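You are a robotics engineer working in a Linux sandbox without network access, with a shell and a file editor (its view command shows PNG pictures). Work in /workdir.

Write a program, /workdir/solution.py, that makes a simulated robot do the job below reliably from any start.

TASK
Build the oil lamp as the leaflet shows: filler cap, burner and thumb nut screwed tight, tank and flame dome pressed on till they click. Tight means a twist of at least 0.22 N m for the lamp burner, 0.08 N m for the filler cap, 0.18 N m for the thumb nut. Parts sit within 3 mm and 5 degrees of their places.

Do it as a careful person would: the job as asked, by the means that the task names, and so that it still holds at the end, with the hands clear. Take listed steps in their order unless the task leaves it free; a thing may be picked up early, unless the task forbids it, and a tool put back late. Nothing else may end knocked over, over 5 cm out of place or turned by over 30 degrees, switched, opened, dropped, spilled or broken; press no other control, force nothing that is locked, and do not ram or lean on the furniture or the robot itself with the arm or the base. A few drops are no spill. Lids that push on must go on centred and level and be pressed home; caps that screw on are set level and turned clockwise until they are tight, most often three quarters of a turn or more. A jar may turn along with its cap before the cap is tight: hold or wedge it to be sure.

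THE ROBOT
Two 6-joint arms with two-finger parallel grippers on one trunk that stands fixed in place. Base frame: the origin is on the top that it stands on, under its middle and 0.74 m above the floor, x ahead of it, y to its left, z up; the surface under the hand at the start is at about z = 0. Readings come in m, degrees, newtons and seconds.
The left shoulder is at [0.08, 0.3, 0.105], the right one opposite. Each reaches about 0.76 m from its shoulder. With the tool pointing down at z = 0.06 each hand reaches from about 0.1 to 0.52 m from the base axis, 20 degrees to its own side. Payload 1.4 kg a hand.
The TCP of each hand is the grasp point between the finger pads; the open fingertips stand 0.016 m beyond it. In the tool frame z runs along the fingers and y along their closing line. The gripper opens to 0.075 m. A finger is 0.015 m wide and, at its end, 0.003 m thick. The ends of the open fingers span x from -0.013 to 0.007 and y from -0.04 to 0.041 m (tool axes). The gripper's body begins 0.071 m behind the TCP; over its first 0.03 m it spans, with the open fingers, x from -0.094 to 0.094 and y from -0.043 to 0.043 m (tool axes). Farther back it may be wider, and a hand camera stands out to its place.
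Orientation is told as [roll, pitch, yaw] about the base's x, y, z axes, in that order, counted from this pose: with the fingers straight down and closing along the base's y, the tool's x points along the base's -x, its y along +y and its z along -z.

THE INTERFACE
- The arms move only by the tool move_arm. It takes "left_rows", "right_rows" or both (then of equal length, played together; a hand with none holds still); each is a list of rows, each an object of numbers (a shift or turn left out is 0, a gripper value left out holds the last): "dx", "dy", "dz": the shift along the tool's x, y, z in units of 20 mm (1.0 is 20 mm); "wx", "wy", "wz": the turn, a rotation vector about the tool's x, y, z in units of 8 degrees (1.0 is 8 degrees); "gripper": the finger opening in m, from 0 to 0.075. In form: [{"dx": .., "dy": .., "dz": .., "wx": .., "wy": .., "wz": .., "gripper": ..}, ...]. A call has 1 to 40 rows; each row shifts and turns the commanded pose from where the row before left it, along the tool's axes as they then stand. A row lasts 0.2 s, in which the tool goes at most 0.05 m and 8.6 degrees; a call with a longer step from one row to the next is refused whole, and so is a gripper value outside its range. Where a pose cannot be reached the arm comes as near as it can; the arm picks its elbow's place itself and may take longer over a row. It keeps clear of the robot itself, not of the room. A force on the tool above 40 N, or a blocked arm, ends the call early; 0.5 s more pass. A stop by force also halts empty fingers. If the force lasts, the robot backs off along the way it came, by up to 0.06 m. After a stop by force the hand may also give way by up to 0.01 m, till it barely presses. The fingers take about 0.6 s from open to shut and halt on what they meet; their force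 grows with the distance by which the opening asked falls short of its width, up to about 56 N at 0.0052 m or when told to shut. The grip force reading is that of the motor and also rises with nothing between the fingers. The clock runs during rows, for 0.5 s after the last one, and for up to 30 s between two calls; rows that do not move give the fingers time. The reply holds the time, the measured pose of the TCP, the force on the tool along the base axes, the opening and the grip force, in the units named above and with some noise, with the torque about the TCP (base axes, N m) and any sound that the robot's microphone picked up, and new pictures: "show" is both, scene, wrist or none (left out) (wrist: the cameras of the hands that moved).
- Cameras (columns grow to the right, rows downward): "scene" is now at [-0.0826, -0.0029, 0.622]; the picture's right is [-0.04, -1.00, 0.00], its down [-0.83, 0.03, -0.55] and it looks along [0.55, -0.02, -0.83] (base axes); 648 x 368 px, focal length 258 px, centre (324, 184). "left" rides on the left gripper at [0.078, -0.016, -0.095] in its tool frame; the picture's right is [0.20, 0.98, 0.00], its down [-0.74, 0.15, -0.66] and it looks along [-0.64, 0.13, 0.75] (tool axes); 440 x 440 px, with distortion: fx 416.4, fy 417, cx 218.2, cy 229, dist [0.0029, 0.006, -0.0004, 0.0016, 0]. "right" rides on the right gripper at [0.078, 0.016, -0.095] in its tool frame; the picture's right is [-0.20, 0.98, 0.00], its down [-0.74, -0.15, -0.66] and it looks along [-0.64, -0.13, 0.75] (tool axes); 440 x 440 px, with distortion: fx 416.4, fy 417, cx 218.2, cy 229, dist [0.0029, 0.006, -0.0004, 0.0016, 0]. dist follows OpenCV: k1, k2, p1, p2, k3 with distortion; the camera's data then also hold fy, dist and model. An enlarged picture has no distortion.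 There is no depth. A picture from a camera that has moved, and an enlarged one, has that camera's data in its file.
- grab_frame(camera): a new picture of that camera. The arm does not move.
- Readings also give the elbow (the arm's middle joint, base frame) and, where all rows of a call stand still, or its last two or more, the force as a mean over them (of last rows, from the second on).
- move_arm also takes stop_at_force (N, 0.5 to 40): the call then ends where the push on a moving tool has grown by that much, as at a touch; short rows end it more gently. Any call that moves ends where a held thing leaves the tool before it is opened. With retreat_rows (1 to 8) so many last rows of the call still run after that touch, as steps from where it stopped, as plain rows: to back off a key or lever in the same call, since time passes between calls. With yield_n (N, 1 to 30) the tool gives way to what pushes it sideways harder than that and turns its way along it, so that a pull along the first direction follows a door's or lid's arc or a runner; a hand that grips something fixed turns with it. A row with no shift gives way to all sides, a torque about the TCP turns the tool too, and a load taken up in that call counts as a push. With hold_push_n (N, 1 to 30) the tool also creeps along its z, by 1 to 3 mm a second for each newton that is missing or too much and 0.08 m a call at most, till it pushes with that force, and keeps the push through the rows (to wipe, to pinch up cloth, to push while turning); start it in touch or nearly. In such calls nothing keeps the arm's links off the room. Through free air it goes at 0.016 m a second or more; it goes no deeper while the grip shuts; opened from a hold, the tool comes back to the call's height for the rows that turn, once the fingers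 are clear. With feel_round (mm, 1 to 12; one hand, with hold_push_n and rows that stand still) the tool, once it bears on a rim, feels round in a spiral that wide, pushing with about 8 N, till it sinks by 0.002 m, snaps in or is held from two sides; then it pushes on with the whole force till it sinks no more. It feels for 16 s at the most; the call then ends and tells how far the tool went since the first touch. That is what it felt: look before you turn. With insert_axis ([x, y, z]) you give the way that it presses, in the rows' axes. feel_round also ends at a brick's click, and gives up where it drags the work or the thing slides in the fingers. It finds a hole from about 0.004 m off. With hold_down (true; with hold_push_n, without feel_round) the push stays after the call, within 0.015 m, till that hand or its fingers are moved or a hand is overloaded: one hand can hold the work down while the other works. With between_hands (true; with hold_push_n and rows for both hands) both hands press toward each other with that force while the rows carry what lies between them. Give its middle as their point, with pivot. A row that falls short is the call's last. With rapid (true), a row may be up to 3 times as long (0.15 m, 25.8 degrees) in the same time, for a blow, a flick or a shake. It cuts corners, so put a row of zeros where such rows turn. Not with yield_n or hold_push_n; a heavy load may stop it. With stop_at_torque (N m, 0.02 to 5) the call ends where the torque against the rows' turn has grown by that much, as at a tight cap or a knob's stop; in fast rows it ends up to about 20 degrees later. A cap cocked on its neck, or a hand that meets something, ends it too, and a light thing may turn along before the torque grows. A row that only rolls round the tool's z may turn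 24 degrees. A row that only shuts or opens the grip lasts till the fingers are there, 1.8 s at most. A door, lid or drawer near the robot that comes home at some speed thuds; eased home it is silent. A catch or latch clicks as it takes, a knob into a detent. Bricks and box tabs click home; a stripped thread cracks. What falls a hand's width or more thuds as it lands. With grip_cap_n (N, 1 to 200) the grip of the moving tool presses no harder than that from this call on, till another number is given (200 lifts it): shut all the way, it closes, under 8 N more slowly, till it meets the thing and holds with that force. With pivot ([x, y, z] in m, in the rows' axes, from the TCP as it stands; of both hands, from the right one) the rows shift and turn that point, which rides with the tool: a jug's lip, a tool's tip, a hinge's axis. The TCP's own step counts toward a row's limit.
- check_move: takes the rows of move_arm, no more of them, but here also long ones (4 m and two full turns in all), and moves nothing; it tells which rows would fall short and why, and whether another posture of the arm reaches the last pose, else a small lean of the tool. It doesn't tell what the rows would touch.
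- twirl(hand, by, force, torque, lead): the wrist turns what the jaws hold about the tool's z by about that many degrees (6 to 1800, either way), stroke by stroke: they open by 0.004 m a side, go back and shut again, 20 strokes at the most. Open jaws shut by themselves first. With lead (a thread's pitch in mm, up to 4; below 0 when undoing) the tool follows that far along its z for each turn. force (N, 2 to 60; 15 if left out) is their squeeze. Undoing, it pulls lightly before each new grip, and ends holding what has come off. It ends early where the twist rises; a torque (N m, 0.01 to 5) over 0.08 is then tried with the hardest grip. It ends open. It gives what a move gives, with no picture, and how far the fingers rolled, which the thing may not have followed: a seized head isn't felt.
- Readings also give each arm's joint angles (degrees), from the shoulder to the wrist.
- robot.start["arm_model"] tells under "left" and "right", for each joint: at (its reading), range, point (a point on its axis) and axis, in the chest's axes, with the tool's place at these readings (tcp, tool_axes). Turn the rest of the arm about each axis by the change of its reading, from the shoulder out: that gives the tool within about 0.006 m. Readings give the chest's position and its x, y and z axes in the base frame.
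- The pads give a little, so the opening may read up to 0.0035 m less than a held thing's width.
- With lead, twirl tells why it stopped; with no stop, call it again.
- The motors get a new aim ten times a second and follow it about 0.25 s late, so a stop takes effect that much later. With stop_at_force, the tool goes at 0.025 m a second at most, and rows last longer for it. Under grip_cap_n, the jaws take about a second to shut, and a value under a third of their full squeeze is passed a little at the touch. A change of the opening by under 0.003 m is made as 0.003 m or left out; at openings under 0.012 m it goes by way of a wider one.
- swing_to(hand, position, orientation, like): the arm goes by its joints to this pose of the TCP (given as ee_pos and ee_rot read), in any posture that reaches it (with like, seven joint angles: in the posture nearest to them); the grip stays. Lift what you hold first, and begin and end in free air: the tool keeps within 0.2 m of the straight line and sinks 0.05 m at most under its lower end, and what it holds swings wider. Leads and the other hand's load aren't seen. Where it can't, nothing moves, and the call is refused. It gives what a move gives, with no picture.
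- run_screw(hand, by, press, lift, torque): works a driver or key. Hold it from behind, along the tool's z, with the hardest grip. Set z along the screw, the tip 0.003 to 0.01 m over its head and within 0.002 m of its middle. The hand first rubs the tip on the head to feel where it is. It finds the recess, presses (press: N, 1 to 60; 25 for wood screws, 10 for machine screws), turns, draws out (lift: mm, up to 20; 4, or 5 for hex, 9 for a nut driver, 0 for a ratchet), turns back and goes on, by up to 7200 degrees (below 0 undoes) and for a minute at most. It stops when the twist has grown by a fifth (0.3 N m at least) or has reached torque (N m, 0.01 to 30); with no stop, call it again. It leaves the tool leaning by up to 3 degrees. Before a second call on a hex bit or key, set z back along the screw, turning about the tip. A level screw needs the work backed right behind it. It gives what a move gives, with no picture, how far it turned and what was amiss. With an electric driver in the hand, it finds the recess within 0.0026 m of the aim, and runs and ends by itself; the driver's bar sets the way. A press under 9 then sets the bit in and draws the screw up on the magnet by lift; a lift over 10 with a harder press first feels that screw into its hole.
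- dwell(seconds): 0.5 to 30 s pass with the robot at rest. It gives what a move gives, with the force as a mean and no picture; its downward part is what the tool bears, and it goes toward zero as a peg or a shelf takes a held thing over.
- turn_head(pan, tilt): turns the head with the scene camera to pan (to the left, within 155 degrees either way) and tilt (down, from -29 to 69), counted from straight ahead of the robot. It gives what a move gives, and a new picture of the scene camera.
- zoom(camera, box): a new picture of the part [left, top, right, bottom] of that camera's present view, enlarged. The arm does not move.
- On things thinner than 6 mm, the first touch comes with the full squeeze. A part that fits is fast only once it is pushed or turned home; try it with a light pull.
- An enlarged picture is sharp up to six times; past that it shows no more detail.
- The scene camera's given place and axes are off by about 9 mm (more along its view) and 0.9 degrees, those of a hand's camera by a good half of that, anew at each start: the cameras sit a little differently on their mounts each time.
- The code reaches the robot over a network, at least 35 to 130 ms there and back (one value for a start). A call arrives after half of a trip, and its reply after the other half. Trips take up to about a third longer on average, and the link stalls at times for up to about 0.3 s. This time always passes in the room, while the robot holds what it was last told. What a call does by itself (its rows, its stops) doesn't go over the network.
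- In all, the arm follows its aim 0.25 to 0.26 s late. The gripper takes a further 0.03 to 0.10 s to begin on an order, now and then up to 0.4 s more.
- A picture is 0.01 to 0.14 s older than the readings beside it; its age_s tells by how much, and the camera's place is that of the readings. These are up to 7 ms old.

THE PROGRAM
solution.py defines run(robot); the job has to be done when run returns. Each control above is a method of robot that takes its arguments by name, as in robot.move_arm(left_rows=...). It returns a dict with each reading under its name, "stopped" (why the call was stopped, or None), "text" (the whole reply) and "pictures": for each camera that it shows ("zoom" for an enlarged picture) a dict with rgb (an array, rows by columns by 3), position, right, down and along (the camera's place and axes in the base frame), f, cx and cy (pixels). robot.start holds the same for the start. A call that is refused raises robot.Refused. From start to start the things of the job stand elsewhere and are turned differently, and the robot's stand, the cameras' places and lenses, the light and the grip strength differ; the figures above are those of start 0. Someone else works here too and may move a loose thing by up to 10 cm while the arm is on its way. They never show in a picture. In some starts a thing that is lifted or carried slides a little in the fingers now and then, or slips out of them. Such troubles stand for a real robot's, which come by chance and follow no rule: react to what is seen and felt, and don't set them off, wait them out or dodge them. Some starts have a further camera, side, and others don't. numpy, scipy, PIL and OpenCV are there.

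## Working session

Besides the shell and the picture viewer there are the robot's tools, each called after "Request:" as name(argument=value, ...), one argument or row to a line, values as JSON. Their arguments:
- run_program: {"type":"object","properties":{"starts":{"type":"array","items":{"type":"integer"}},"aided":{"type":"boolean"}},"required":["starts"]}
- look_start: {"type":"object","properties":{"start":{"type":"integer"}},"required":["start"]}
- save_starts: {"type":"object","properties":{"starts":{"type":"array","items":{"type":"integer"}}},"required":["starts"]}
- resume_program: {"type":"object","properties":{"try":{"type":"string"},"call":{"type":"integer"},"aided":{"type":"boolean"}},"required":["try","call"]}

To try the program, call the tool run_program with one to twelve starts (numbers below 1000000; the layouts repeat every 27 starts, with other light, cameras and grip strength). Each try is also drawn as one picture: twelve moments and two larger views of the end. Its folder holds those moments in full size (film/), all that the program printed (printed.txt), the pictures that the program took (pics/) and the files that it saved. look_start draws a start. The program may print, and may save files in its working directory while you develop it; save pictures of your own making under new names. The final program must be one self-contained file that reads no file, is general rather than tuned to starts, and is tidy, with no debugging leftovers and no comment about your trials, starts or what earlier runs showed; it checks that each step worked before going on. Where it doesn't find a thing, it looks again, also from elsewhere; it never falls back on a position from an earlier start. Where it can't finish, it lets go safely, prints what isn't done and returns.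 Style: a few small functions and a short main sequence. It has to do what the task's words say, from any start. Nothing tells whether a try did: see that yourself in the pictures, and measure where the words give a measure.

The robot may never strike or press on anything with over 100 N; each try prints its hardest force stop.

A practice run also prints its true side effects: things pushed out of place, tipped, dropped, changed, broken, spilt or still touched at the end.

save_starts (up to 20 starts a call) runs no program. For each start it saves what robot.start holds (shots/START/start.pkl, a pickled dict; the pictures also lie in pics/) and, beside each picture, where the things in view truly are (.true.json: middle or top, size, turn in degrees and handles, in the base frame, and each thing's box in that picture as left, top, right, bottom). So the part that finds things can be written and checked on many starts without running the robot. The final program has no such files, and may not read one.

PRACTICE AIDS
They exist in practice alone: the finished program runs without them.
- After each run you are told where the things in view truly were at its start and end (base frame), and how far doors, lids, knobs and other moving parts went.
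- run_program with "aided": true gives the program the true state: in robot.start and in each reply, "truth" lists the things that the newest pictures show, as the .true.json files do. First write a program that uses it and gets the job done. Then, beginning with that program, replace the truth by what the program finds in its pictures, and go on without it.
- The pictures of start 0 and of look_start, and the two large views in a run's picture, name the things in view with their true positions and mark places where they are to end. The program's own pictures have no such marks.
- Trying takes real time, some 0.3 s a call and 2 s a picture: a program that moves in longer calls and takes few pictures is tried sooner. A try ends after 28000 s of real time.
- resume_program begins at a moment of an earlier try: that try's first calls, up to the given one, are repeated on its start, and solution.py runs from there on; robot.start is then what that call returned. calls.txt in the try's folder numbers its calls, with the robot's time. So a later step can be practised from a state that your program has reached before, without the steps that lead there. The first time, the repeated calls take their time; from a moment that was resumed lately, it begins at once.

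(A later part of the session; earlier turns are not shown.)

```bash
cd /workdir; cat src/f_job.py
```

```text
from e_shop import *


# ---------------------------------------------------------------- taking and laying down

Grip = collections.namedtuple("Grip", "frames width bite tilt force askews cost", defaults=((0,), 0))
Choice = collections.namedtuple("Choice", "grip frame tilt askew")


def across(*points, yaws=range(0, 360, 15)):
    """Frames at these points (mm) for the pads to bear on, closing along their y axes."""
    return [shift(*np.multiply(point, MM)) @ turn(2, yaw) for point in points for yaw in yaws]


RIM = [DISH @ turn(2, angle) @ shift(0.042, 0, 0.0353) @ turn(1, 78) @ turn(2, yaw)
       for angle in range(0, 360, 30) for yaw in (90, -90)]
ASKEW = (0, -10, 10, -20, 20)
GRIPS = {  # where the pads bear, the width there and how far they reach down (mm), best tilt, squeeze (N)
    "stand": [Grip(across((42, -32, 19), (-42, -32, 19), yaws=(0, 180)), 65.6, 10, 0, 200)],
    "tank": [Grip(across((0, 0, 34), yaws=(0, 180)), 58, 22, 0, 200, ASKEW)],
    "cap": [Grip(across((0, 0, 9)), 24.8, 11, 10, 30)],
    "washer": [Grip(across((0, 0, 2.4)), 50, 2.8, 0, 15)],
    "burner": [Grip(across((0, 0, 12)), 44, 14, 10, 30)],
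    "wick": [Grip(across((0, 0, 98)), 9.1, 7, 25, 15)],
    "collar": [Grip(across((0, 0, 12)), 58, 13, 15, 30)],
    "dome": [Grip(across((0, 0, 21.5)), 36, 9, 15, 200)],
    "reflector": [Grip(across((0, 0, 39), yaws=(90, -90)), 15.5, 16, 60, 200, ASKEW),
                  Grip(across((0, 0, 45), yaws=(90, -90)), 15.5, 16, 60, 200, ASKEW, 1.5),
                  Grip(RIM, 5.8, 10, 0, 200, ASKEW, 9)],
    "nut": [Grip(across((0, 0, 9.5)), 25.6, 10, 30, 30)],
    "chimney": [Grip(across((0, 0, 141)), 39.8, 26, 42, 30)],
}
PAD = np.array([(x, 0, z) for z in np.arange(-12, 16.1, 0.5) for x in np.arange(-30, 6.1, 0.5)
                if x > np.interp(z, *np.array(FINGER)[:, :2].T)]) * MM
BACK = shift(z=-0.06)
SQUAT = ("cap", "burner", "collar", "dome", "nut")
NOWHERE = np.zeros((0, 3))


def lifted(part, tool):
    return shift(z=0.042 if part.name == "wick" else 0.02) @ tool


def opening(grip, spare=22):
    return min(OPEN, (grip.width + spare) * MM)


def tilted(T, choice):
    return T @ choice.frame @ turn(1, -choice.tilt) @ turn(0, choice.askew)


def grasp_pose(part, T, choice):
    """The tool's pose for holding the part, which is at T."""
    tool = tilted(T, choice) @ DOWN
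    heights = PAD @ tool[2, :3]
    bite = min(choice.grip.bite * MM, 1.35 * (tool[2, 3] - carry(T, part.mesh.points)[:, 2].min()))
    return tool @ shift(*-PAD[heights < heights.min() + bite].mean(0))


def squeezed(part, held, choice):
    """The part's pose in the hand once the pads have centred it."""
    point = choice.frame[:3, 3]
    normal = choice.frame[:3, 1] if part.name in ANGULAR else unit(held[1, :3] * (1, 1, 0))
    lever = np.cross(held[:3, :3] @ normal, (0, 1, 0))
    out = nudged(held, np.r_[unit(lever) * np.arcsin(min(length(lever), 1)), 0, 0, 0])
    out[:3, 3] += carry(held, point) * (1, 0, 1) - carry(out, point)
    return out


def touching(shop, part, T):
    """The table, the part and whatever it touches at T."""
    obstacles = Obstacles(shop.world, shop.world.placed())
    gaps = obstacles.gaps(carry(T, part.mesh.samples(200))).min(1)
    return {None, part, *(owner for owner, gap in zip(obstacles.owners, gaps) if gap < 5 * MM)}


def choices(part, T):
    """Grasps from above in which the fingers meet nothing of the part but what they grip; each with its cost."""
    own = Obstacles(None, [part])
    for grip in GRIPS[part.name]:
        thin = grip.frames is RIM
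        shut = hand_balls("left", opening(grip, 12 if thin else 3))[:2 * len(FINGER_BALLS)]
        for choice in itertools.product([grip], grip.frames, range(-45, 46, 15) if thin else range(-160, 161, 5), grip.askews):
            choice = Choice(*choice)
            _, sideways, upward, _ = tilted(T, choice)[2]
            if upward > 0.45 and (thin or abs(sideways) < 0.45):
                tool = grasp_pose(part, T, choice)
                held = squeezed(part, inverse(tool) @ T, choice)
                if np.min(own.gaps(carry(inverse(held), shut[:, :3]))[1:] - shut[:, 3]) > -MM:
                    cost = grip.cost + abs(choice.tilt - grip.tilt) / 5 + abs(choice.askew) / 3 + 10 * abs(sideways) * (not thin)
                    yield cost, choice, tool, held


def takings(shop, part, but=()):
    """Ways to take the part, best first: the merit, the arm, the choice of grasp and the part's pose in the hand."""
    T, options = shop.world.pose(part), []
    near = touching(shop, part, T)
    rooms = {grip.width: [Room(arm, opening(grip), near, [arm.other, *but]) for arm in shop.arms] for grip in GRIPS[part.name]}
    for cost, choice, tool, held in choices(part, T):
        for room in rooms[choice.grip.width]:
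            ease = room.ease(tool, tool @ BACK, lifted(part, tool))
            if ease > 0:
                tried = sum(np.exp(-length(between(tool, old) * (2, 2, 2, 30, 30, 30)) ** 2)
                            for arm, old in shop.grasps if arm is room.arm)
                options.append((ease - cost - 6 * tried, room.arm, choice, held))
    return sorted(options, key=lambda option: -option[0])


def sight_part(shop, arm, part):
    """Looks at a loose part from close by; if it is not where it should be, it is searched for round there."""
    middle = carry(shop.world.pose(part), part.mesh.centre)
    if part not in shop.look(arm, middle, part.mesh.radius + 0.03, [part]):
        picture, part.local = shop.close_up(arm.camera, middle, 1.0), None
        shop.explain(picture)
        shop.find(picture, part, middle * (1, 1, 0))
        raise Trouble(f"the {part.name} is not where it was")


def grips(arm):
    return -4.5 < arm.gap / MM - arm.choice.grip.width < 2.5


def check_grip(arm):
    if not grips(arm):
        raise Trouble(f"the {arm.name} hand has no proper grip")


def take(shop, part, arm, choice):
    """Closes in on the part, looking twice on the way, and grips it."""
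    world = shop.world

    def goal():
        return grasp_pose(part, world.pose(part), choice)

    arm.choice = choice
    shop.grasps.append((arm, goal()))
    shop.park(arm.other)
    arm.grip(opening(choice.grip))
    arm.travel(joints_for(arm.name, goal() @ BACK))
    sight_part(shop, arm, part)
    arm.glide(goal() @ shift(z=-0.03))
    sight_part(shop, arm, part)
    arm.settle(goal() @ shift(z=-0.02), 1.5 * MM)
    arm.glide(goal() @ shift(z=-0.002), stop_at_force=15)
    arm.settle(goal(), 0.8 * MM)
    arm.grip(0, choice.grip.force)
    check_grip(arm)
    world.put(part, squeezed(part, world.seen_from(arm.hand, part), choice), doubt(1.5, 1.5, 0.7, 0.7), arm.hand)
    arm.load = part


def lift(shop, arm):
    arm.glide(lifted(arm.load, arm.pose()))
    sight_load(shop, arm)


def let_go(shop, arm, parent=None, spare=12):
    """Opens the fingers and draws them back."""
    part, arm.load = arm.load, None
    shop.world.hand_over(part, parent, doubt(1.5, 1.5, 1.5, 1.5))
    arm.grip(opening(arm.choice.grip, spare))
    arm.glide(arm.pose() @ shift(z=-0.035))


def free_spots(shop, part, avoid):
    """Spots on the table with room round them for the part and a hand."""
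    spots = grid(0.025, (0.1, 0.55), (-0.6, 0.6))
    low, high = shop.top.edges
    on = carry(inverse(shop.world.pose(shop.top)), spots)[:, :2]
    spots = spots[np.all((on > low + 0.1) & (on < high - 0.1), axis=1)]
    obstacles = Obstacles(shop.world, [thing for thing in shop.world.placed() if thing is not part])
    room = np.minimum(obstacles.gaps(spots + 0.01 * UP)[1:].min(0), cdist(spots, avoid).min(1, initial=1))
    room -= length(part.mesh.points[:, :2]).max()
    return spots[room > 0.025], room[room > 0.025]


def layings(shop, part, rest, avoid):
    """Poses in which to lay the part down so that it is easy to take again, best first."""
    here, options = shop.world.pose(part)[:3, 3], []
    bases = [base_of(name) for name in (SIDE if part.name != "reflector" else ["left"])]
    for spot, space in zip(*free_spots(shop, part, avoid)):
        base = min(bases, key=lambda base: length(spot - base))
        cost = 10 * abs(length((spot - base)[:2]) - 0.33) + 3 * length(spot - here) - 20 * min(space, 0.07)
        yaw = heading(spot - base) - 90 * (part.name != "tank")
        options += [(cost + abs(turned) / 100, spot, yaw + turned) for turned in range(-150, 181, 30)]
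    return [shift(*spot) @ resting(part, rest, yaw) for _, spot, yaw in sorted(options, key=lambda option: option[0])]


def find_laying(shop, part, ways, avoid=NOWHERE):
    """The best pose on the table that one of these ways of holding the part can reach, and that way."""
    rooms = {arm: Room(arm, opening(GRIPS[part.name][0]), [None], [arm.other, part], loaded=False) for arm in shop.arms}
    for rest in [(tilt + more, roll) for tilt, roll in RESTS[part.name] for more in (0, 15)[:1 + (part.name in SQUAT)]]:
        slope, able = resting(part, rest, 0)[2], []
        for _, arm, choice, held in ways:
            spin = turn(2, (heading(slope) - heading(-held[2])) * (part.name not in ANGULAR))
            if slope @ (spin @ inverse(held))[:, 2] < -0.75 + 0.25 * (part.mesh.radius > 0.05):
                able.append((arm, choice, spin, spin @ inverse(held)))
        for T, (arm, choice, spin, grasp) in itertools.product(layings(shop, part, rest, avoid)[:600] if able else [], able[:30]):
            if rooms[arm].ease(T @ grasp, T @ grasp @ BACK, lifted(part, T @ grasp)) > 6 + 3 * (rest == UPRIGHT):
                return T @ spin, arm, choice
    raise Trouble(f"no way to move the {part.name}")


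def set_aside(shop, part, avoid=NOWHERE):
    """Moves a loose part to a better place on the table."""
    T, arm, choice = find_laying(shop, part, takings(shop, part), avoid)
    take(shop, part, arm, choice)
    lift(shop, arm)
    lay_down(shop, arm, T)


def unload(shop, arm):
    """Lays down what the arm holds."""
    lay_down(shop, arm, find_laying(shop, arm.load, [(0, arm, None, shop.world.seen_from(arm.hand, arm.load))])[0])


def make_room(shop, part):
    """Moves the nearest loose part whose going lets a hand at this one."""
    here = shop.world.pose(part)[:3, 3]
    loose = [thing for thing in shop.in_view() if thing.name in GRIPS and thing.parent is None and thing.name != "stand"]
    for other in sorted(loose, key=lambda thing: length(shop.world.pose(thing)[:3, 3] - here))[1:4]:
        if takings(shop, part, [other]) and takings(shop, other):
            return set_aside(shop, other, here + 0.08 * corners((-1, 0, 1), (-1, 0, 1), [0]))
    raise Trouble(f"no way to take the {part.name}")


def lay_down(shop, arm, T):
    world, part = shop.world, arm.load

    def goal(height):
        held = world.seen_from(arm.hand, part)
        return shift(z=height) @ (T if part.name in ANGULAR else spun_like(T, planned @ held)) @ inverse(held)

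    planned = T @ inverse(world.seen_from(arm.hand, part))
    arm.travel(joints_for(arm.name, goal(0.04)))
    sight_load(shop, arm)
    arm.glide(goal(0.015))
    arm.settle(goal(0.012), 2 * MM)
    arm.follow(arm.line(goal(-0.003), 0.003), stop_at_force=8)
    arm.relax()
    let_go(shop, arm, spare=22)
    world.put(part, T, doubt_lying(part, T))
    sight_part(shop, arm, part)


def sight_load(shop, arm):
    """Measures how the part sits in the hand, where it may have slid or swung round."""
    world, part = shop.world, arm.load
    check_grip(arm)
    if part in shop.look(arm, arm.pose()[:3, 3], 0.03 + part.mesh.radius, [part]):
        return
    picture, held = shop.close_up(arm.camera, arm.pose()[:3, 3], 1.0), world.seen_from(arm.hand, part)
    pivot, options = shift(*carry(held, arm.choice.frame[:3, 3])), [(LEAST_MERIT.get(part.colour, 0.3), held)]
    for angle in range(-90, 91, 15):
        saved = world.x.copy(), world.P.copy()
        world.put(part, pivot @ turn(1, angle) @ inverse(pivot) @ held, SLIDES[1], arm.hand)
        options.append((world.fit(picture, part, 0.2) * world.colour_share(picture, part), world.seen_from(arm.hand, part)))
        world.x, world.P = saved
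    world.put(part, max(options, key=lambda option: option[0])[1], SLIDES[1], arm.hand)


# ---------------------------------------------------------------- the stand's place

PLATE = np.array([p for p in corners(np.linspace(-81, 81, 9), np.linspace(-79, 79, 9), [8]) if abs(p[:2]).max() > 78]) * MM


def slide_path(start, goal, delay, bow):
    """Poses of the stand on a bowed way from start to goal; it begins to turn after a share of that way."""
    step, times = between(start, goal), np.linspace(0, 1 + delay, 24)
    aside = 4 * bow * np.cross(UP, unit(step[3:]))
    return [nudged(start, np.r_[step[:3] * turned, (step[3:] + aside * (1 - gone)) * gone])
            for turned, gone in zip(np.maximum(times - delay, 0), np.minimum(times, 1))]


def plan_slide(shop):
    """The path to a place where both arms can work on the lamp, and the parts that lie in the way."""
    world, stand = shop.world, shop.things["stand"]
    start = world.pose(stand)
    obstacles = Obstacles(world, [thing for thing in world.placed() if thing is not stand])
    now, plans = obstacles.gaps(carry(start, PLATE)).min(1), []
    for spot, delay, bow in itertools.product(grid(0.02, (0.19, 0.3), (-0.12, 0.081)), (0, 0.5, 1), (0, -0.04, 0.04)):
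        goal = shift(*spot) @ turn(2, heading(spot - base_of("left")) - 62)
        path = slide_path(start, goal, delay, bow)
        swept = np.vstack([carry(T, PLATE) for T in path])
        passing, staying = obstacles.gaps(swept).min(1), obstacles.gaps(carry(goal, PLATE)).min(1)
        tall = np.array([owner is shop.things["chimney"] for owner in obstacles.owners])
        hit = (passing < np.minimum(0.015, now - 0.002) + 0.06 * tall) | (staying < 0.025 + 0.08 * tall)
        blockers = {owner for owner, blocked in zip(obstacles.owners[1:], hit[1:]) if blocked}
        cost = sum(1 if thing.name in GRIPS and thing.name not in ("wick", "washer") else 20 for thing in blockers)
        plans.append((cost + 12 * length(spot - (0.25, 0, 0)) + 0.1 * delay + 5 * abs(bow), path, blockers, swept))
    return min(plans, key=lambda plan: plan[0])[1:]


def slide_on(shop, path):
    """Drags the stand by a pair of its clips as far along the path as one grasp allows."""
    world, stand, options = shop.world, shop.things["stand"], []
    for _, arm, choice, held in takings(shop, stand)[:60]:
        room, count = Room(arm, OPEN, [None], [arm.other, stand]), 0
        post = Obstacles(world, [stand])
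        for T in path:
            tool = T @ inverse(held)
            if room.ease(tool, tool @ BACK) < 4:
                break
            links = arm_balls(arm.name, joints_for(arm.name, tool), BODY_BALLS)
            if np.min(post.gaps(carry(path[0] @ inverse(T), links[:, :3])) - links[:, 3]) < 0.012:
                break
            count += 1
        options.append((count - len(options) / 20, count, arm, choice))
    if not options or max(count for _, count, _, _ in options) < 3:
        raise Trouble("no way to move the stand")
    _, count, arm, choice = max(options, key=lambda option: option[0])
    take(shop, stand, arm, choice)
    tools = [T @ inverse(world.seen_from(arm.hand, stand)) for T in path[:count]]
    arm.follow([joints_for(arm.name, T) for a, b in zip(tools, tools[1:]) for T in straight(a, b)])
    arm.relax()
    let_go(shop, arm)
    T = world.pose(stand)
    world.put(stand, shift(*T[:2, 3]) @ turn(2, heading(T[:, 0])), doubt(0.1, 5, 8, 0.2))
    sight_part(shop, arm, stand)
    return path[count - 1:]
```

```bash
cd /workdir; cat src/g_mount.py
```

```text
from f_job import *


# ---------------------------------------------------------------- mounting

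Step = collections.namedtuple("Step", "host seat clear entry catch play twist")
STEPS = {  # the seat on the host; heights over it where the part is clear, enters and is caught; side play (mm); N m
    "tank": Step("stand", (0, -32, 10), 30, 14, 9, 1.0, 0),
    "cap": Step("tank", (46, 0, 50), 25, 10, 6.5, 0.8, 0.08),
    "washer": Step("tank", (-16, 0, 50), 30, 16, 1.5, 1.0, 0),
    "burner": Step("tank", (-16, 0, 53.5), 28, 12.5, 8, 0.8, 0.22),
    "wick": Step("burner", (0, 0, -49.7), 106, 94, 2, 1.0, 0),
    "collar": Step("burner", (0, 0, 18), 46, 6, 2, 0.45, 0),
    "dome": Step("burner", (0, 0, 24), 40, 10, 7, 0.6, 0),
    "reflector": Step("stand", (-16, 61, 151), 72, 60, 2.5, 0.6, 0),
    "nut": Step("stand", (-16, 61, 199), 26, 12, 9, 0.6, 0.18),
    "chimney": Step("collar", (0, 0, 4), 52, 16, 3, 1.0, 0),
}
CLICKING = ("tank", "dome")
PITCH = 2.0
SPINS = np.arange(0, 360, 5)


def host_of(shop, part):
    return shop.things[STEPS[part.name].host]


def seat_of(shop, part):
    return shop.world.pose(host_of(shop, part)) @ shift(*np.multiply(STEPS[part.name].seat, MM))


def off_seat(shop, part):
    """How far the part is beside and above its seat (mm), and how far it is turned out of it."""
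    T = inverse(seat_of(shop, part)) @ shop.world.pose(part)
    return length(T[:2, 3]) / MM, T[2, 3] / MM, max(lean(T), abs(heading(T[:, 0])) * (part.name in ANGULAR))


def lamp_room(shop, arm, part):
    lamp = [thing for thing in shop.things.values() if thing.mounted or thing.name == "stand"]
    return Room(arm, opening(GRIPS[part.name][0], 12), lamp, [arm.other, part], loaded=False)


def mountings(shop, room, part, held):
    """The merit of mounting a part that is held so, and the tool's best pose for it with the part in its seat."""
    step, seat = STEPS[part.name], seat_of(shop, part)
    tools = [seat @ turn(2, spin) @ inverse(held) for spin in ([0] if part.name in ANGULAR else SPINS)]
    eases = np.array([room.ease(tool, tool @ shift(z=-0.035), shift(z=step.clear * MM) @ tool) for tool in tools])
    if step.twist:
        eases += sum(np.cumprod([np.roll(eases > 2, way * k) for k in range(1, 13)], axis=0).sum(0) for way in (1, -1)) / 3
    eases += 0.3 * (np.maximum(np.roll(eases, 2), 0) + np.maximum(np.roll(eases, -2), 0))
    return eases.max(), tools[eases.argmax()]


def plan_mount(shop, part):
    """The best arm and grasp for taking the part and mounting it, if there is one."""
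    rooms, merits, options = {arm: lamp_room(shop, arm, part) for arm in shop.arms}, {}, [(-np.inf, None, None)]
    for merit, arm, choice, held in takings(shop, part):
        if choice.grip.frames is RIM:
            continue
        key = arm, id(choice.frame) * (part.name in ANGULAR), choice.tilt, choice.askew
        if key not in merits:
            merits[key] = mountings(shop, rooms[arm], part, held)[0]
        options.append((merit + merits[key], arm, choice))
    return max(options, key=lambda option: option[0])[1:]


class Mounting:
    """Brings the part in an arm's grip into its seat, watched by both hands."""

    def __init__(self, shop, arm):
        self.shop, self.world, self.arm, self.part = shop, shop.world, arm, arm.load
        self.step, self.host, self.watchers = STEPS[arm.load.name], host_of(shop, arm.load), [arm]
        self.merit, self.planned = mountings(shop, lamp_room(shop, arm, self.part), self.part, self.held())

    def held(self):
        return self.world.seen_from(self.arm.hand, self.part)

    def goal(self, height):
        """The tool's pose that has the part so many mm above its seat."""
        seat = seat_of(self.shop, self.part)
        seat = seat if self.part.name in ANGULAR else spun_like(seat, self.planned @ self.held())
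        return seat @ shift(z=height * MM) @ inverse(self.held())

    def height(self):
        return off_seat(self.shop, self.part)[1]

    def mouth(self):
        return carry(seat_of(self.shop, self.part), (0, 0, self.step.entry * MM))

    def watch(self):
        """Measures the part against its host from each watching hand."""
        self.world.loosen(self.host, doubt(0.05, 0.1, 0.2, 0.1))
        radius = min(0.03 + length(self.part.mesh.points[:, :2]).max(), 0.09)
        seen = [thing for arm in self.watchers for thing in self.shop.look(arm, self.mouth(), radius, [self.host, self.part])]
        check_grip(self.arm)
        if self.host not in seen and not any(thing.mounted for thing in seen):
            raise Trouble("the lamp is not where it was")
        if self.part not in seen:
            raise Trouble(f"the {self.part.name} has shifted in the grip")

    def call_watcher(self):
        """Brings the other hand's camera to look across the line of sight of this one's."""
        arm, room = self.arm, Room(self.arm.other)
        lower = arm_balls(arm.name, joints_for(arm.name, self.goal(0)), hand_balls(arm.name, OPEN))
        room.others = np.vstack([room.others, lower])
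        own = unit((self.mouth() - self.world.pose(arm.camera)[:3, 3]) * (1, 1, 0))
        lamp = [thing for thing in self.shop.things.values() if thing.mounted or thing is self.part]
        views = self.shop.viewpoints(room, self.mouth(), (0.2, 0.25, 0.3), lamp,
                                     lambda way: 8 * abs(np.cross(own, way)[2]) + 4 * way[2])
        if self.shop.turn_to(views, alone=False):
            self.watchers.append(arm.other)

    def line_up(self, height, play):
        self.arm.glide(self.goal(height), stop_at_force=12)
        for _ in range(3):
            self.watch()
            beside, _, askew = off_seat(self.shop, self.part)
            if beside < play and askew < 2:
                return
            self.arm.settle(self.goal(height), 0.8 * play * MM, self.held()[:3, 3], upward=0.3)

    def approach(self):
        arm = self.arm
        self.shop.park(arm.other)
        arm.travel(joints_for(arm.name, self.goal(self.step.clear + 10)))
        sight_load(self.shop, arm)
        self.call_watcher()
        self.watch()
        self.line_up(self.step.clear, 1.5)

    def push(self, depth, force):
        """Goes so many mm straight down, or till the push has grown by the force."""
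        return self.arm.follow(self.arm.line(shift(z=-depth * MM) @ self.arm.pose(), 0.004), stop_at_force=force)

    def insert(self):
        """Lowers the part till it is in its seat, or on the thread or the catch."""
        for attempt in range(6):
            under_way = attempt % 3 and self.height() < self.step.entry - 8
            if not under_way:
                self.line_up(self.step.entry + 3, self.step.play)
            self.push(self.height() + 2, 14 if under_way else 8)
            if self.height() > self.step.catch:
                self.arm.feel_down(3, 10)
            if self.height() < self.step.catch:
                return
        raise Trouble(f"the {self.part.name} does not go in")

    def press(self, clicks):
        """Pushes ever harder till a click is heard."""
        for depth in (10, 15, 22):
            if self.shop.clicks == clicks:
                self.push(depth, 36)
                self.arm.relax()
        if self.shop.clicks == clicks:
            raise Trouble(f"the {self.part.name} does not click")

    def finish(self):
        """Lets go and checks the part's place."""
        self.arm.relax()
        let_go(self.shop, self.arm, self.host)
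        middle = carry(self.world.pose(self.part), self.part.mesh.centre) if self.part.name != "wick" else self.mouth()
        seen = [thing for arm in self.watchers
                for thing in self.shop.look(arm, middle, self.part.mesh.radius + 0.03, [self.host, self.part])]
        if self.part not in seen or not in_place(self.shop, self.part):
            self.world.hand_over(self.part, None, doubt(3, 3, 2, 2))
            raise Trouble(f"the {self.part.name} is not in its place")
        self.part.mounted = True


class Screwing:
    """Turns a part down its thread, stroke by stroke, about the axis of its seat."""

    def __init__(self, shop, arm):
        self.shop, self.world, self.arm, self.part = shop, shop.world, arm, arm.load
        self.grasp, self.level = shop.world.seen_from(self.part, arm.hand), off_seat(shop, self.part)[1]
        arm.load = None
        self.reckon()
        shop.park(arm.other)
        self.room = lamp_room(shop, arm, self.part)

    def reckon(self):
        seat = np.add(STEPS[self.part.name].seat, self.level * UP) * MM
        self.world.put(self.part, shift(*seat), doubt(1.5, 0, 0.4, 1.5), host_of(self.shop, self.part))

    def tool(self, spin, sunk=0.0):
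        return seat_of(self.shop, self.part) @ shift(z=(self.level - sunk) * MM) @ turn(2, spin) @ self.grasp

    def spin(self):
        return heading((inverse(seat_of(self.shop, self.part)) @ self.arm.pose() @ inverse(self.grasp))[:, 0])

    def free(self, way):
        """How far the tool can turn on that way."""
        spin = self.spin()
        return max(itertools.takewhile(lambda a: self.room.ease(self.tool(spin + way * a)) > 3, range(5, 161, 5)), default=0)

    def stroke(self, step, torque):
        """Turns clockwise till the twist rises; gives whether it did, and how far the tool got."""
        spin = self.spin()
        path = [self.tool(spin - a, 0.5 + a * PITCH / 360) for a in np.arange(step, max(self.free(-1), 10) + 0.1, step)]
        reply = self.arm.follow([joints_for(self.arm.name, T) for T in path], stop_at_torque=torque)
        turned = wrapped(spin - self.spin())
        self.level -= turned * PITCH / 360
        self.arm.relax()
        return "torque" in (reply["stopped"] or ""), turned

    def regrip(self):
        """Opens, turns back, measures the part's height and grips it again."""
        arm, part = self.arm, self.part
        arm.grip(opening(arm.choice.grip, 12))
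        self.grasp = grasp_pose(part, np.eye(4), arm.choice)
        spin, back = self.spin(), self.free(1)
        arm.move([joints_for(arm.name, self.tool(spin + a)) for a in np.linspace(0, back, back // 7 + 2)])
        self.reckon()
        seen = self.shop.look(arm, self.world.pose(part)[:3, 3], 0.05, [host_of(self.shop, part), part])
        if part not in seen:
            raise Trouble(f"the {part.name} is off its thread")
        self.level = off_seat(self.shop, part)[1]
        arm.settle(self.tool(spin + back), MM)
        arm.grip(0, arm.choice.grip.force)
        check_grip(arm)

    def tighten(self):
        """The part is tight when the twist stops two strokes running, with the part down."""
        twist, stops, levels = STEPS[self.part.name].twist, 0, [np.inf] * 8
        while self.level < levels[-8] - 0.3:
            if self.free(-1) < 30:
                self.regrip()
            levels.append(self.level)
            stopped, turned = self.stroke(2.0 if stops else 4.0 if self.level < 2 else 6.0, twist + 0.11)
            stops = (stops + 1 if turned < 12 else 1) if stopped else 0
            if stops >= 2 and self.level < 2:
                self.arm.load = self.part
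                return
        raise Trouble(f"the {self.part.name} does not get tight")


def in_place(shop, part):
    beside, above, askew = off_seat(shop, part)
    return beside < (5 if part.name == "wick" else 3.2) and abs(above) < 2.5 and askew < 4.5


def entered(shop, part):
    """Whether the part is already on its way into its seat."""
    beside, above, askew = off_seat(shop, part)
    return beside < 2 and askew < 8 and above < STEPS[part.name].catch


def mount(shop, part):
    """One go at a part: it is mounted, or at least put where that is easier."""
    arm = next((arm for arm in shop.arms if arm.load is part), None)
    if arm is None:
        arm, choice = plan_mount(shop, part)
        if arm is None:
            return set_aside(shop, part) if takings(shop, part) else make_room(shop, part)
        take(shop, part, arm, choice)
        if not entered(shop, part):
            lift(shop, arm)
    job, clicks = Mounting(shop, arm), shop.clicks
    if not entered(shop, part):
        if job.merit < 0 or arm.choice.grip.frames is RIM:
            return unload(shop, arm)
        job.approach()
        job.insert()
    if part.name in CLICKING:
        job.press(clicks)
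    if job.step.twist:
        job.watchers = [arm]
        Screwing(shop, arm).tighten()
    job.finish()


# ---------------------------------------------------------------- the whole job

def stand_placed(shop):
    """Whether the stand is where both arms can work on the lamp."""
    if not shop.things["stand"].known():
        return False
    T = shop.world.pose(shop.things["stand"])
    turned = wrapped(heading(T[:, 0]) - heading(T[:3, 3] - base_of("left")) + 62)
    return 0.17 < T[0, 3] < 0.33 and -0.14 < T[1, 3] < 0.1 and abs(turned) < 15


def place_stand(shop):
    path, blockers, swept = plan_slide(shop)
    for part in blockers:
        return set_aside(shop, part, swept)
    while len(path) > 1:
        path = slide_on(shop, path)


def back_off(shop, arm):
    """Frees a hand after a trouble: with its load straight up, or else open and backward."""
    part = arm.load
    arm.relax()
    if part and part.name != "stand" and grips(arm) and not (host_of(shop, part).known() and entered(shop, part)):
        away = shift(z=0.06) @ arm.pose()
    else:
        if part:
            shop.world.hand_over(part, None, doubt(5, 5, 3, 3))
        arm.load, away = None, arm.pose() @ shift(z=-0.04)
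        arm.grip(min(arm.gap + 0.015, OPEN))
    reachable = list(itertools.takewhile(lambda q: joint_room(arm.readings(q)) > 0, arm.line(away)))
    if reachable and arm.pose()[2, 3] < 0.3:
        arm.follow(reachable, stop_at_force=15)


def recover(shop):
    """Clears the view and finds out afresh where everything is."""
    for arm in shop.arms:
        back_off(shop, arm)
    for thing in shop.things.values():
        if thing.known() and thing.parent in shop.things.values() and not thing.mounted:
            shop.world.hand_over(thing, None, doubt(2, 2, 1, 1))
    shop.survey()


def sight(shop, thing):
    """Makes sure of a loose thing's place, looking from elsewhere if need be."""
    if thing.known():
        shop.inspect(thing)
    for arm in shop.arms:
        if not thing.known():
            shop.scan(arm)
    if not thing.known():
        raise Trouble(f"the {thing.name} is not to be seen")


def advance(shop, part):
    """Takes the next step toward having the part mounted."""
    stand = shop.things["stand"]
    for arm in shop.arms:
        if arm.load:
            sight_load(shop, arm)
            return mount(shop, part) if arm.load is part and stand_placed(shop) else unload(shop, arm)
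    if not stand_placed(shop):
        sight(shop, stand)
        return place_stand(shop)
    sight(shop, part)
    return mount(shop, part) if stand_placed(shop) else None


def build(shop, part):
    """Keeps at a part till it is mounted; tells whether it is."""
    shop.troubles, shop.grasps, troubled = 0, [], False
    for _ in range(12):
        try:
            if troubled:
                recover(shop)
            advance(shop, part)
            troubled = False
        except (Trouble, shop.robot.Refused) as trouble:
            print(f"{part.name}: {trouble}")
            shop.troubles, troubled = shop.troubles + 1, True
        if part.mounted:
            return True
    return False


def leave(shop):
    """Lays down whatever is held and takes the hands clear."""
    for arm in shop.arms:
        for step in (back_off, unload, lambda shop, arm: shop.park(arm)):
            try:
                if arm.load or step is not unload:
                    step(shop, arm)
            except (Trouble, shop.robot.Refused) as trouble:
                print(trouble)


def run(robot):
    shop = Shop(robot)
    shop.get_ready()
    for name in STEPS:
        if not build(shop, shop.things[name]):
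            break
    leave(shop)
    undone = [name for name in STEPS if not shop.things[name].mounted]
    print("not done: " + ", ".join(undone) if undone else "the lamp is built")
```

```bash
cd /workdir; cat dev/har.py; cat dev/drv.py dev/driver.py dev/sum.sh dev/tr.sh dev/sub.py dev/fake.py dev/build.py
```

```text
"""dev harness: tracing, checkpoints"""
import sys,time,pickle,os,glob,re
sys.path[:0]=['/workdir/src','/workdir/dev']
import importlib
import f_job,e_shop,d_arm,c_vision
from f_job import *
try:
    import g_mount
    from g_mount import *
except ImportError: pass
from PIL import Image
np.set_printoptions(precision=1,suppress=True,linewidth=200)
TN={'leaflet':'leaflet','stand':'lamp stand','tank':'oil tank','rack':'lamp wick','reflector':'tin reflector','cap':'filler cap','washer':'cork washer','burner':'lamp burner','wick':'lamp wick','collar':'chimney collar','dome':'flame dome','nut':'thumb nut','chimney':'glass chimney'}
class S: n=0;f=None;shop=None;truth={};t0=time.time();pics=0;last=None;sim=0;save=True;raw=False
def T(*a):
    if S.f is None: S.f=open('trace.txt','a',buffering=1)
    print(*a,file=S.f)
def extra(r):
    return re.sub(r'stops so far[^|]*|; the commanded pose (is )?now[^|]*| \((left|right) hand\)|the force on the tool changed by as much as was asked','',' | '.join(l for l in r['text'].split('\n') if l.strip() and not l.startswith(('left_','right_','chest','head pan','truth','time:')) and 'joints allow' not in l and 'pics/' not in l))[:400]
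class Proxy:
    def __init__(s,robot): s.r=robot;s.start=robot.start;s.Refused=robot.Refused
    def __getattr__(s,name):
        if name.startswith('__') or name=='r': raise AttributeError(name)
        def f(**kw):
            r=getattr(s.r,name)(**kw);S.n+=1;S.last=r
            for t in r.get('truth',[]) or []: S.truth[t['name']]=t
            if name=='zoom': return r
            h='left' if 'left_rows' in kw or kw.get('hand')=='left' else 'right';rows=kw.get(h+'_rows',[]);S.sim=r.get('time',0)
            o={k:(np.round(v,3).tolist() if not isinstance(v,(bool,str)) else v) for k,v in kw.items() if not k.endswith('rows')}
            T('#%d t%.0f %s %s n%d'%(S.n,S.sim,name.replace('move_arm',''),h[0].upper(),len(rows)),o or '','p',np.array(r[h+'_ee_pos'])*1e3,'F',np.array(r.get(h+'_mean force',r[h+'_wrist_force'])),'M',np.round(r[h+'_torque'],2).tolist(),'g%.1f/%.0f'%(r[h+'_finger_gap']*1e3,r[h+'_grasp_force']),extra(r))
            return r
        return f
def draw(w,pic,things,rgb,k=1):
    im=np.asarray(rgb).astype(np.uint8).copy()
    for t,ok in things:
        if not t.known(): continue
        P,n=w.edge_points(pic,t,160);uv=pic.pixels(carry(w.seen_from(pic.camera,t),P))
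        for u in np.round(uv).astype(int): im[u[1]-1:u[1]+1,u[0]-1:u[0]+1]=(0,255,255) if ok else (255,0,0)
    return im
_zoom=Shop.zoom
def zoom(s,*a):
    d=_zoom(s,*a);S.data=d;return d
Shop.zoom=zoom
_fit=Shop.fit;FITS=[]
def fit(s,pic,th,*a):
    S.pic=pic;b=s.world.seen_from(pic.camera,th);q=_fit(s,pic,th,*a);a=s.world.seen_from(pic.camera,th)
    if q: FITS.append((th,'%s %.2f/%.1f'%(th.name.split()[-1],q,1e3*length(carry(a,th.mesh.centre)-carry(b,th.mesh.centre)))))
    return q
Shop.fit=fit
_look=Shop.look
def look(s,arm,point,radius,things=()):
    FITS.clear()
    if S.raw: pre=pickle.dumps(s.world)
    seen=_look(s,arm,point,radius,things);pic=S.pic;miss=[t for t in things if t not in seen]
    T('  #%d look %s:'%(S.n,arm.name[0].upper()),', '.join(f for _,f in FITS),'MISS '+' '.join(t.name for t in miss) if miss else '')
    if S.save: Image.fromarray(draw(s.world,pic,[(t,1) for t in seen]+[(t,0) for t in miss],S.data['rgb'])).save('v%03d.jpg'%S.n,quality=88)
    if S.raw or (miss and things and things[-1] in miss): pickle.dump((pre if S.raw else pickle.dumps(s.world),arm.camera.name,S.data,[t.name for t in things]),open('raw%03d.pkl'%S.n,'wb'))
    return seen
Shop.look=look
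_survey=Shop.survey;_over=Shop.overview
def overview(s,*a,**k):
    S.ov=_over(s,*a,**k);return S.ov
Shop.overview=overview
def survey(s,*a,**k):
    try: return _survey(s,*a,**k)
    finally:
        S.pic=None
        if getattr(S,'ov',None) is not None:
            Image.fromarray(draw(s.world,S.ov,[(t,1) for t in s.things.values()],S.ov.rgb)).save('v%03d_survey.jpg'%S.n,quality=85);S.ov=None
        T('  survey',report(s))
Shop.survey=survey
_find=Shop.find
def find(s,pic,th,*a,**k):
    t=time.time();r=_find(s,pic,th,*a,**k);FINDS.append(th.name)
    S.pic=None
    if not r or S.n>23 or time.time()-t>6: T('  find',th.name,r,'%.1fs'%(time.time()-t))
    return r
Shop.find=find
def report(s,only=None):
    o=[]
    for n,t in s.things.items():
        if only and n not in only or t.mounted: continue
        if not t.known(): o.append(n+' ?');continue
        P=s.world.pose(t);c=carry(P,t.mesh.centre);tr=S.truth.get(TN[n])
        o.append('%s %s'%(n,np.round((c-(tr['centre'] if tr and n not in('rack','leaflet') else 0))*1e3).astype(int).tolist())+(' L%d'%lean(P) if lean(P)>3 else ''))
    return '; '.join(o).replace(', ',',')
def traced(mod,name,show=lambda *a,**k:''):
    f=getattr(mod,name)
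    def g(*a,**k):
        T('>',name,*[x.name for x in a if hasattr(x,'name')],*[ch(x) for x in a if isinstance(x,Choice)],'(real %.0fs)'%(time.time()-S.t0));return f(*a,**k)
    for m in (f_job,sys.modules.get('g_mount'),sys.modules[__name__]):
        if m and hasattr(m,name): setattr(m,name,g)
for n in('take','lay_down','let_go','slide_on','set_aside'): traced(f_job,n)
for n in('mount','recover'): traced(g_mount,n)
for n in('unload','make_room'): traced(f_job,n)
g_mount.print=lambda *a:(T('!!',*a))
_bear=Shop.take_bearings
def take_bearings(s,pic):
    x=s.world.x;data=S.data;ok=_bear(s,pic);w=s.world;sv=w.x,w.P;FITS.clear()
    seen=[(t,s.fit(pic,t)) for t in s.things.values() if t.known() and t.name!='leaflet'];w.x,w.P=sv
    T('  #%d bearings'%S.n,pic.camera.name,ok,', '.join(f for _,f in FITS))
    pic.camera.name=='scene' or Image.fromarray(draw(w,pic,seen,data['rgb'])).save('v%03d.jpg'%S.n,quality=88)
    if S.raw: pickle.dump((pickle.dumps(w),pic.camera.name,data,[]),open('raw%03d.pkl'%S.n,'wb'))
    return ok
Shop.take_bearings=take_bearings
_follow=Arm.follow
def follow(s,path,*a,**k):
    q0=s.hand.q;r=_follow(s,path,*a,**k)
    if S.joints: T('     dq',np.round(s.readings(path[-1])-q0,2).tolist(),'err',np.round(s.hand.q-s.readings(path[-1]),2).tolist(),s.way.astype(int).tolist())
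    return r
Arm.follow=follow;S.joints=False
def rel(job):
    X=inverse(seat_of(job.shop,job.part))@job.world.pose(job.part);sd=np.sqrt(np.diag(job.world.spread(job.host,job.part,(0,0,0))))
    tr=S.truth.get(TN[job.part.name]);th=S.truth.get(TN[job.host.name])
    return 'rel %s lean %.1f yaw %.1f sd %s'%(X[:3,3]*1e3,lean(X),heading(X[:,0]),(sd*1e3).round(2).tolist())
def traced_m(name):
    f=getattr(Mounting,name)
    def g(s,*a,**k):
        r=f(s,*a,**k);T('  <',name,*[round(x,1) for x in a if np.isscalar(x)],rel(s));return r
    setattr(Mounting,name,g)
for n in('watch','push','finish'): traced_m(n)
def traced_s(name):
    f=getattr(Screwing,name)
    def g(s,*a,**k):
        r=f(s,*a,**k);tr=S.truth.get(TN[s.part.name]);T('  <',name,a,r and (r[0],round(r[1])),'level %.2f'%s.level,'off %.1f %.1f %.1f'%off_seat(s.shop,s.part),'true z %.1f yaw %.0f'%(tr['centre'][2]*1e3,tr['yaw']) if tr else '');return r
    setattr(Screwing,name,g)
for n in('stroke','regrip'): traced_s(n)
def checkpoint(shop,tag,**kw):
    r=shop.robot;shop.robot=None
    pickle.dump((shop,S.n,S.truth,kw),open('cp_%s.pkl'%tag,'wb'));shop.robot=r;T('== checkpoint',tag,'call',S.n)
def restore(robot,run,tag):
    shop,S.n,S.truth,kw=pickle.load(open('/workdir/runs/%s/cp_%s.pkl'%(run,tag),'rb'));shop.robot=Proxy(robot)
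    for n,t in shop.things.items():
        new={x.name:x for x in make_things()}[n];t.mesh,t.blocks=new.mesh,new.blocks
    return shop
def calib(shop):
    for a in shop.arms:
        x=shop.world.x;sd=np.sqrt(np.diag(shop.world.P))
        T('  calib',a.name,np.degrees(x[a.hand.slot][:6]).round(2).tolist(),'sd',np.degrees(sd[a.hand.slot][:6]).round(2).tolist(),'cam',np.degrees(x[a.camera.slot][:3]).round(2).tolist(),(x[a.camera.slot][3:]*1e3).round(1).tolist())
def ch(c): return 'w%.0f f%d t%d a%d'%(c.grip.width,[i for i,f in enumerate(c.grip.frames) if f is c.frame or np.allclose(f,c.frame)][0],c.tilt,c.askew)
_rec=g_mount.recover
def recover(shop):
    r=shop.robot;shop.robot=None;pickle.dump((shop,dict(S.truth)),open('trouble%03d.pkl'%S.n,'wb'));shop.robot=r
    return _rec(shop)
g_mount.recover=recover
_review=Shop.review
def review(s,pic,*a,**k):
    data=S.data;w=pickle.dumps(s.world) if pic.camera.name!='scene' else None;n=len(FINDS);gone=_review(s,pic,*a,**k)
    if len(FINDS)>n and w:
        T('  #%d review'%S.n,'gone',[t.name for t in gone],report(s,FINDS[n:]))
        Image.fromarray(draw(s.world,pic,[(t,1) for t in s.in_view()],data['rgb'])).save('v%03d_review.jpg'%S.n,quality=88)
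        pickle.dump((w,pic.camera.name,data,dict(S.truth)),open('review%03d.pkl'%S.n,'wb'))
    return gone
Shop.review=review;FINDS=[]
from har import *
def final(shop):
    o=[]
    for n in STEPS:
        t=shop.things[n]
        if t.known() and t.mounted: o.append('%s %.1f/%.1f/%.1f'%(n,*off_seat(shop,t)))
    T('== final',' '.join(o))
_build=g_mount.build
def build(shop,part):
    if part.name=='tank': calib(shop);T(report(shop))
    r=_build(shop,part);T('== built',part.name,r,'t%.0f real %.0f cpu %.0f'%(S.sim,time.time()-S.t0,time.process_time()));S.shop=shop
    return r
g_mount.build=build
def go(robot):
    try: g_mount.run(Proxy(robot));final(S.shop)
    except Exception:
        import traceback;T('!! CRASH\n'+'\n'.join(l[:160] for l in traceback.format_exc().split('\n') if '^^' not in l and 'har.py' not in l and "T('>'" not in l)[-900:])
def twist_probe(n):
    f=Screwing.tighten
    def g(sc):
        f(sc);arm=sc.arm;s0=sc.spin();A=arm.aim;ax=shift(*(arm.aim@inverse(sc.grasp))[:3,3]);o=[]
        for k in range(1,n):
            r=arm.play([ax@turn(2,-1.5*k)@inverse(ax)@A]*4);o.append('%.1f:%.1f/%.2f'%(1.5*k,wrapped(s0-sc.spin()),r[arm.name+'_torque'][2])+extra(r))
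        T('== TW',sc.part.name,*o);arm.relax()
    Screwing.tighten=g
import sys; sys.path.insert(0,'/workdir/dev')
from drv import *
def run(robot):
    go(robot)
#!/bin/bash
# summary of a batch
for d in /workdir/runs/$1_start*; do echo "--- ${d##*/}: $(grep '^== built' $d/trace.txt | awk '{printf "%s%s %s ", $3, ($4=="True"?"":"(NO)"), $5}')"; grep '^!!\|^== final\|^back\|Error' $d/trace.txt | uniq -c | cut -c5-200; done
#!/bin/bash
# usage: tr.sh run fromPattern [maxlines] : the trace without plain moves and good looks
awk -v pat="$2" '$0~pat{p=1} p' /workdir/runs/$1/trace.txt | grep -v "^     dq" | awk '!/^#/ || /stop_at|stopped|heard|hold_push|reach/' | awk '!/ look /||/MISS/' | sed "s/{'grip_cap_n': /{c/; s/'stop_at_/'/; s/fingers [0-9.\/]*, //; s/  */ /g; s/ sd \[.*//; s/ p \[[^]]*\]//" | cut -c1-${4:-170} | head -${3:-80}
def sub(p,*pairs):
    p='/workdir/src/'+p;s=open(p).read()
    for a,b in pairs:
        if isinstance(a,tuple):
            assert s.count(a[0])==1,(p,a[0],s.count(a[0]))
            i=s.index(a[0]);j=s.index(a[1],i+1) if a[1] else len(s);s=s[:i]+b+s[j:]
        else:
            assert s.count(a)==1,(p,a,s.count(a))
            s=s.replace(a,b)
    open(p,'w').write(s)
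"""kinematic stand-in robot with the true world given: checks the planning code only"""
from har import *
def make(start):
    import json
    p=pickle.load(open('/workdir/shots/%d/start.pkl'%start,'rb'))
    L=pickle.load(open('/workdir/runs/013_start%d/log.pkl'%start,'rb'));tr={t['name']:t for e in L[:2] for t in e['truth']}
    class R: start=p
    shop=Shop(R);w=shop.world
    for n,th in shop.things.items():
        t=tr[TN[n]]
        X=shift(*t['centre'])@turn(2,t['yaw'])@turn(0,-t['tilt'])@turn(2,-46.6*(t['tilt']==90))@shift(*-th.mesh.centre) if n=='reflector' else shift(*t['centre'][:2],0 if n=='rack' else t['centre'][2]-t['size'][2]/2)@turn(2,t['yaw'])
        if n=='washer' and t['tilt']>5: X=shift(*t['centre'][:2],.018)
        w.put(th,X,doubt())
    for a in shop.arms: a.hand.q=PARKED.copy()
    shop.top.edges=np.array([(-.4,-.5),(1,.3)]);w.put(shop.top,np.eye(4),doubt(),shop.things['rack'])
    return shop
STARTS=(0,1,2,3,4,6,7,8,9,10,11,12)
def place(shop,spot=(.25,0,0)):
    w=shop.world;spot=np.array(spot);st=shop.things['stand'];w.put(st,shift(*spot)@turn(2,heading(spot-base_of('left'))-62),doubt())
def seat(shop,names):
    for n in names:
        t=shop.things[n];shop.world.put(t,shift(*np.multiply(STEPS[n].seat,MM)),doubt(),host_of(shop,t));t.mounted=True
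if __name__=='__main__':
  for s in STARTS:
    shop=make(s);place(shop);seat(shop,list(STEPS)[:7]);th=shop.things['reflector'];t=time.time();W=takings(shop,th);t1=time.time()-t
    o=[s,'roll %.0f'%np.degrees(np.arcsin(shop.world.pose(th)[2,0])),'sleeve',sum(w[2].grip.width>5 for w in W),'rim',sum(w[2].grip.width<5 for w in W),W and '%.1f %s %s'%(W[0][0],W[0][1].name,ch(W[0][2])),'%.1fs'%t1]
    t=time.time();a,c=plan_mount(shop,th);o+=['| direct',a and a.name+' '+ch(c),'%.1fs'%(time.time()-t)]
    t=time.time()
    try: X,a,c=find_laying(shop,th,W[:40]);o+=['| lay',X[:2,3]*1e3,a.name,ch(c)]
    except Trouble as e: o+=[e]
    print(*o,'%.1fs'%(time.time()-t))
import glob,re,sys
parts=[re.sub(r'^from [a-g]_\w+ import \*\n\s*\n','',open(f).read()) for f in sorted(glob.glob('/workdir/src/[a-g]_*.py'))]
open(sys.argv[1] if len(sys.argv)>1 else '/workdir/solution.py','w').write('\n\n'.join(p.strip('\n')+'\n' for p in parts))
```

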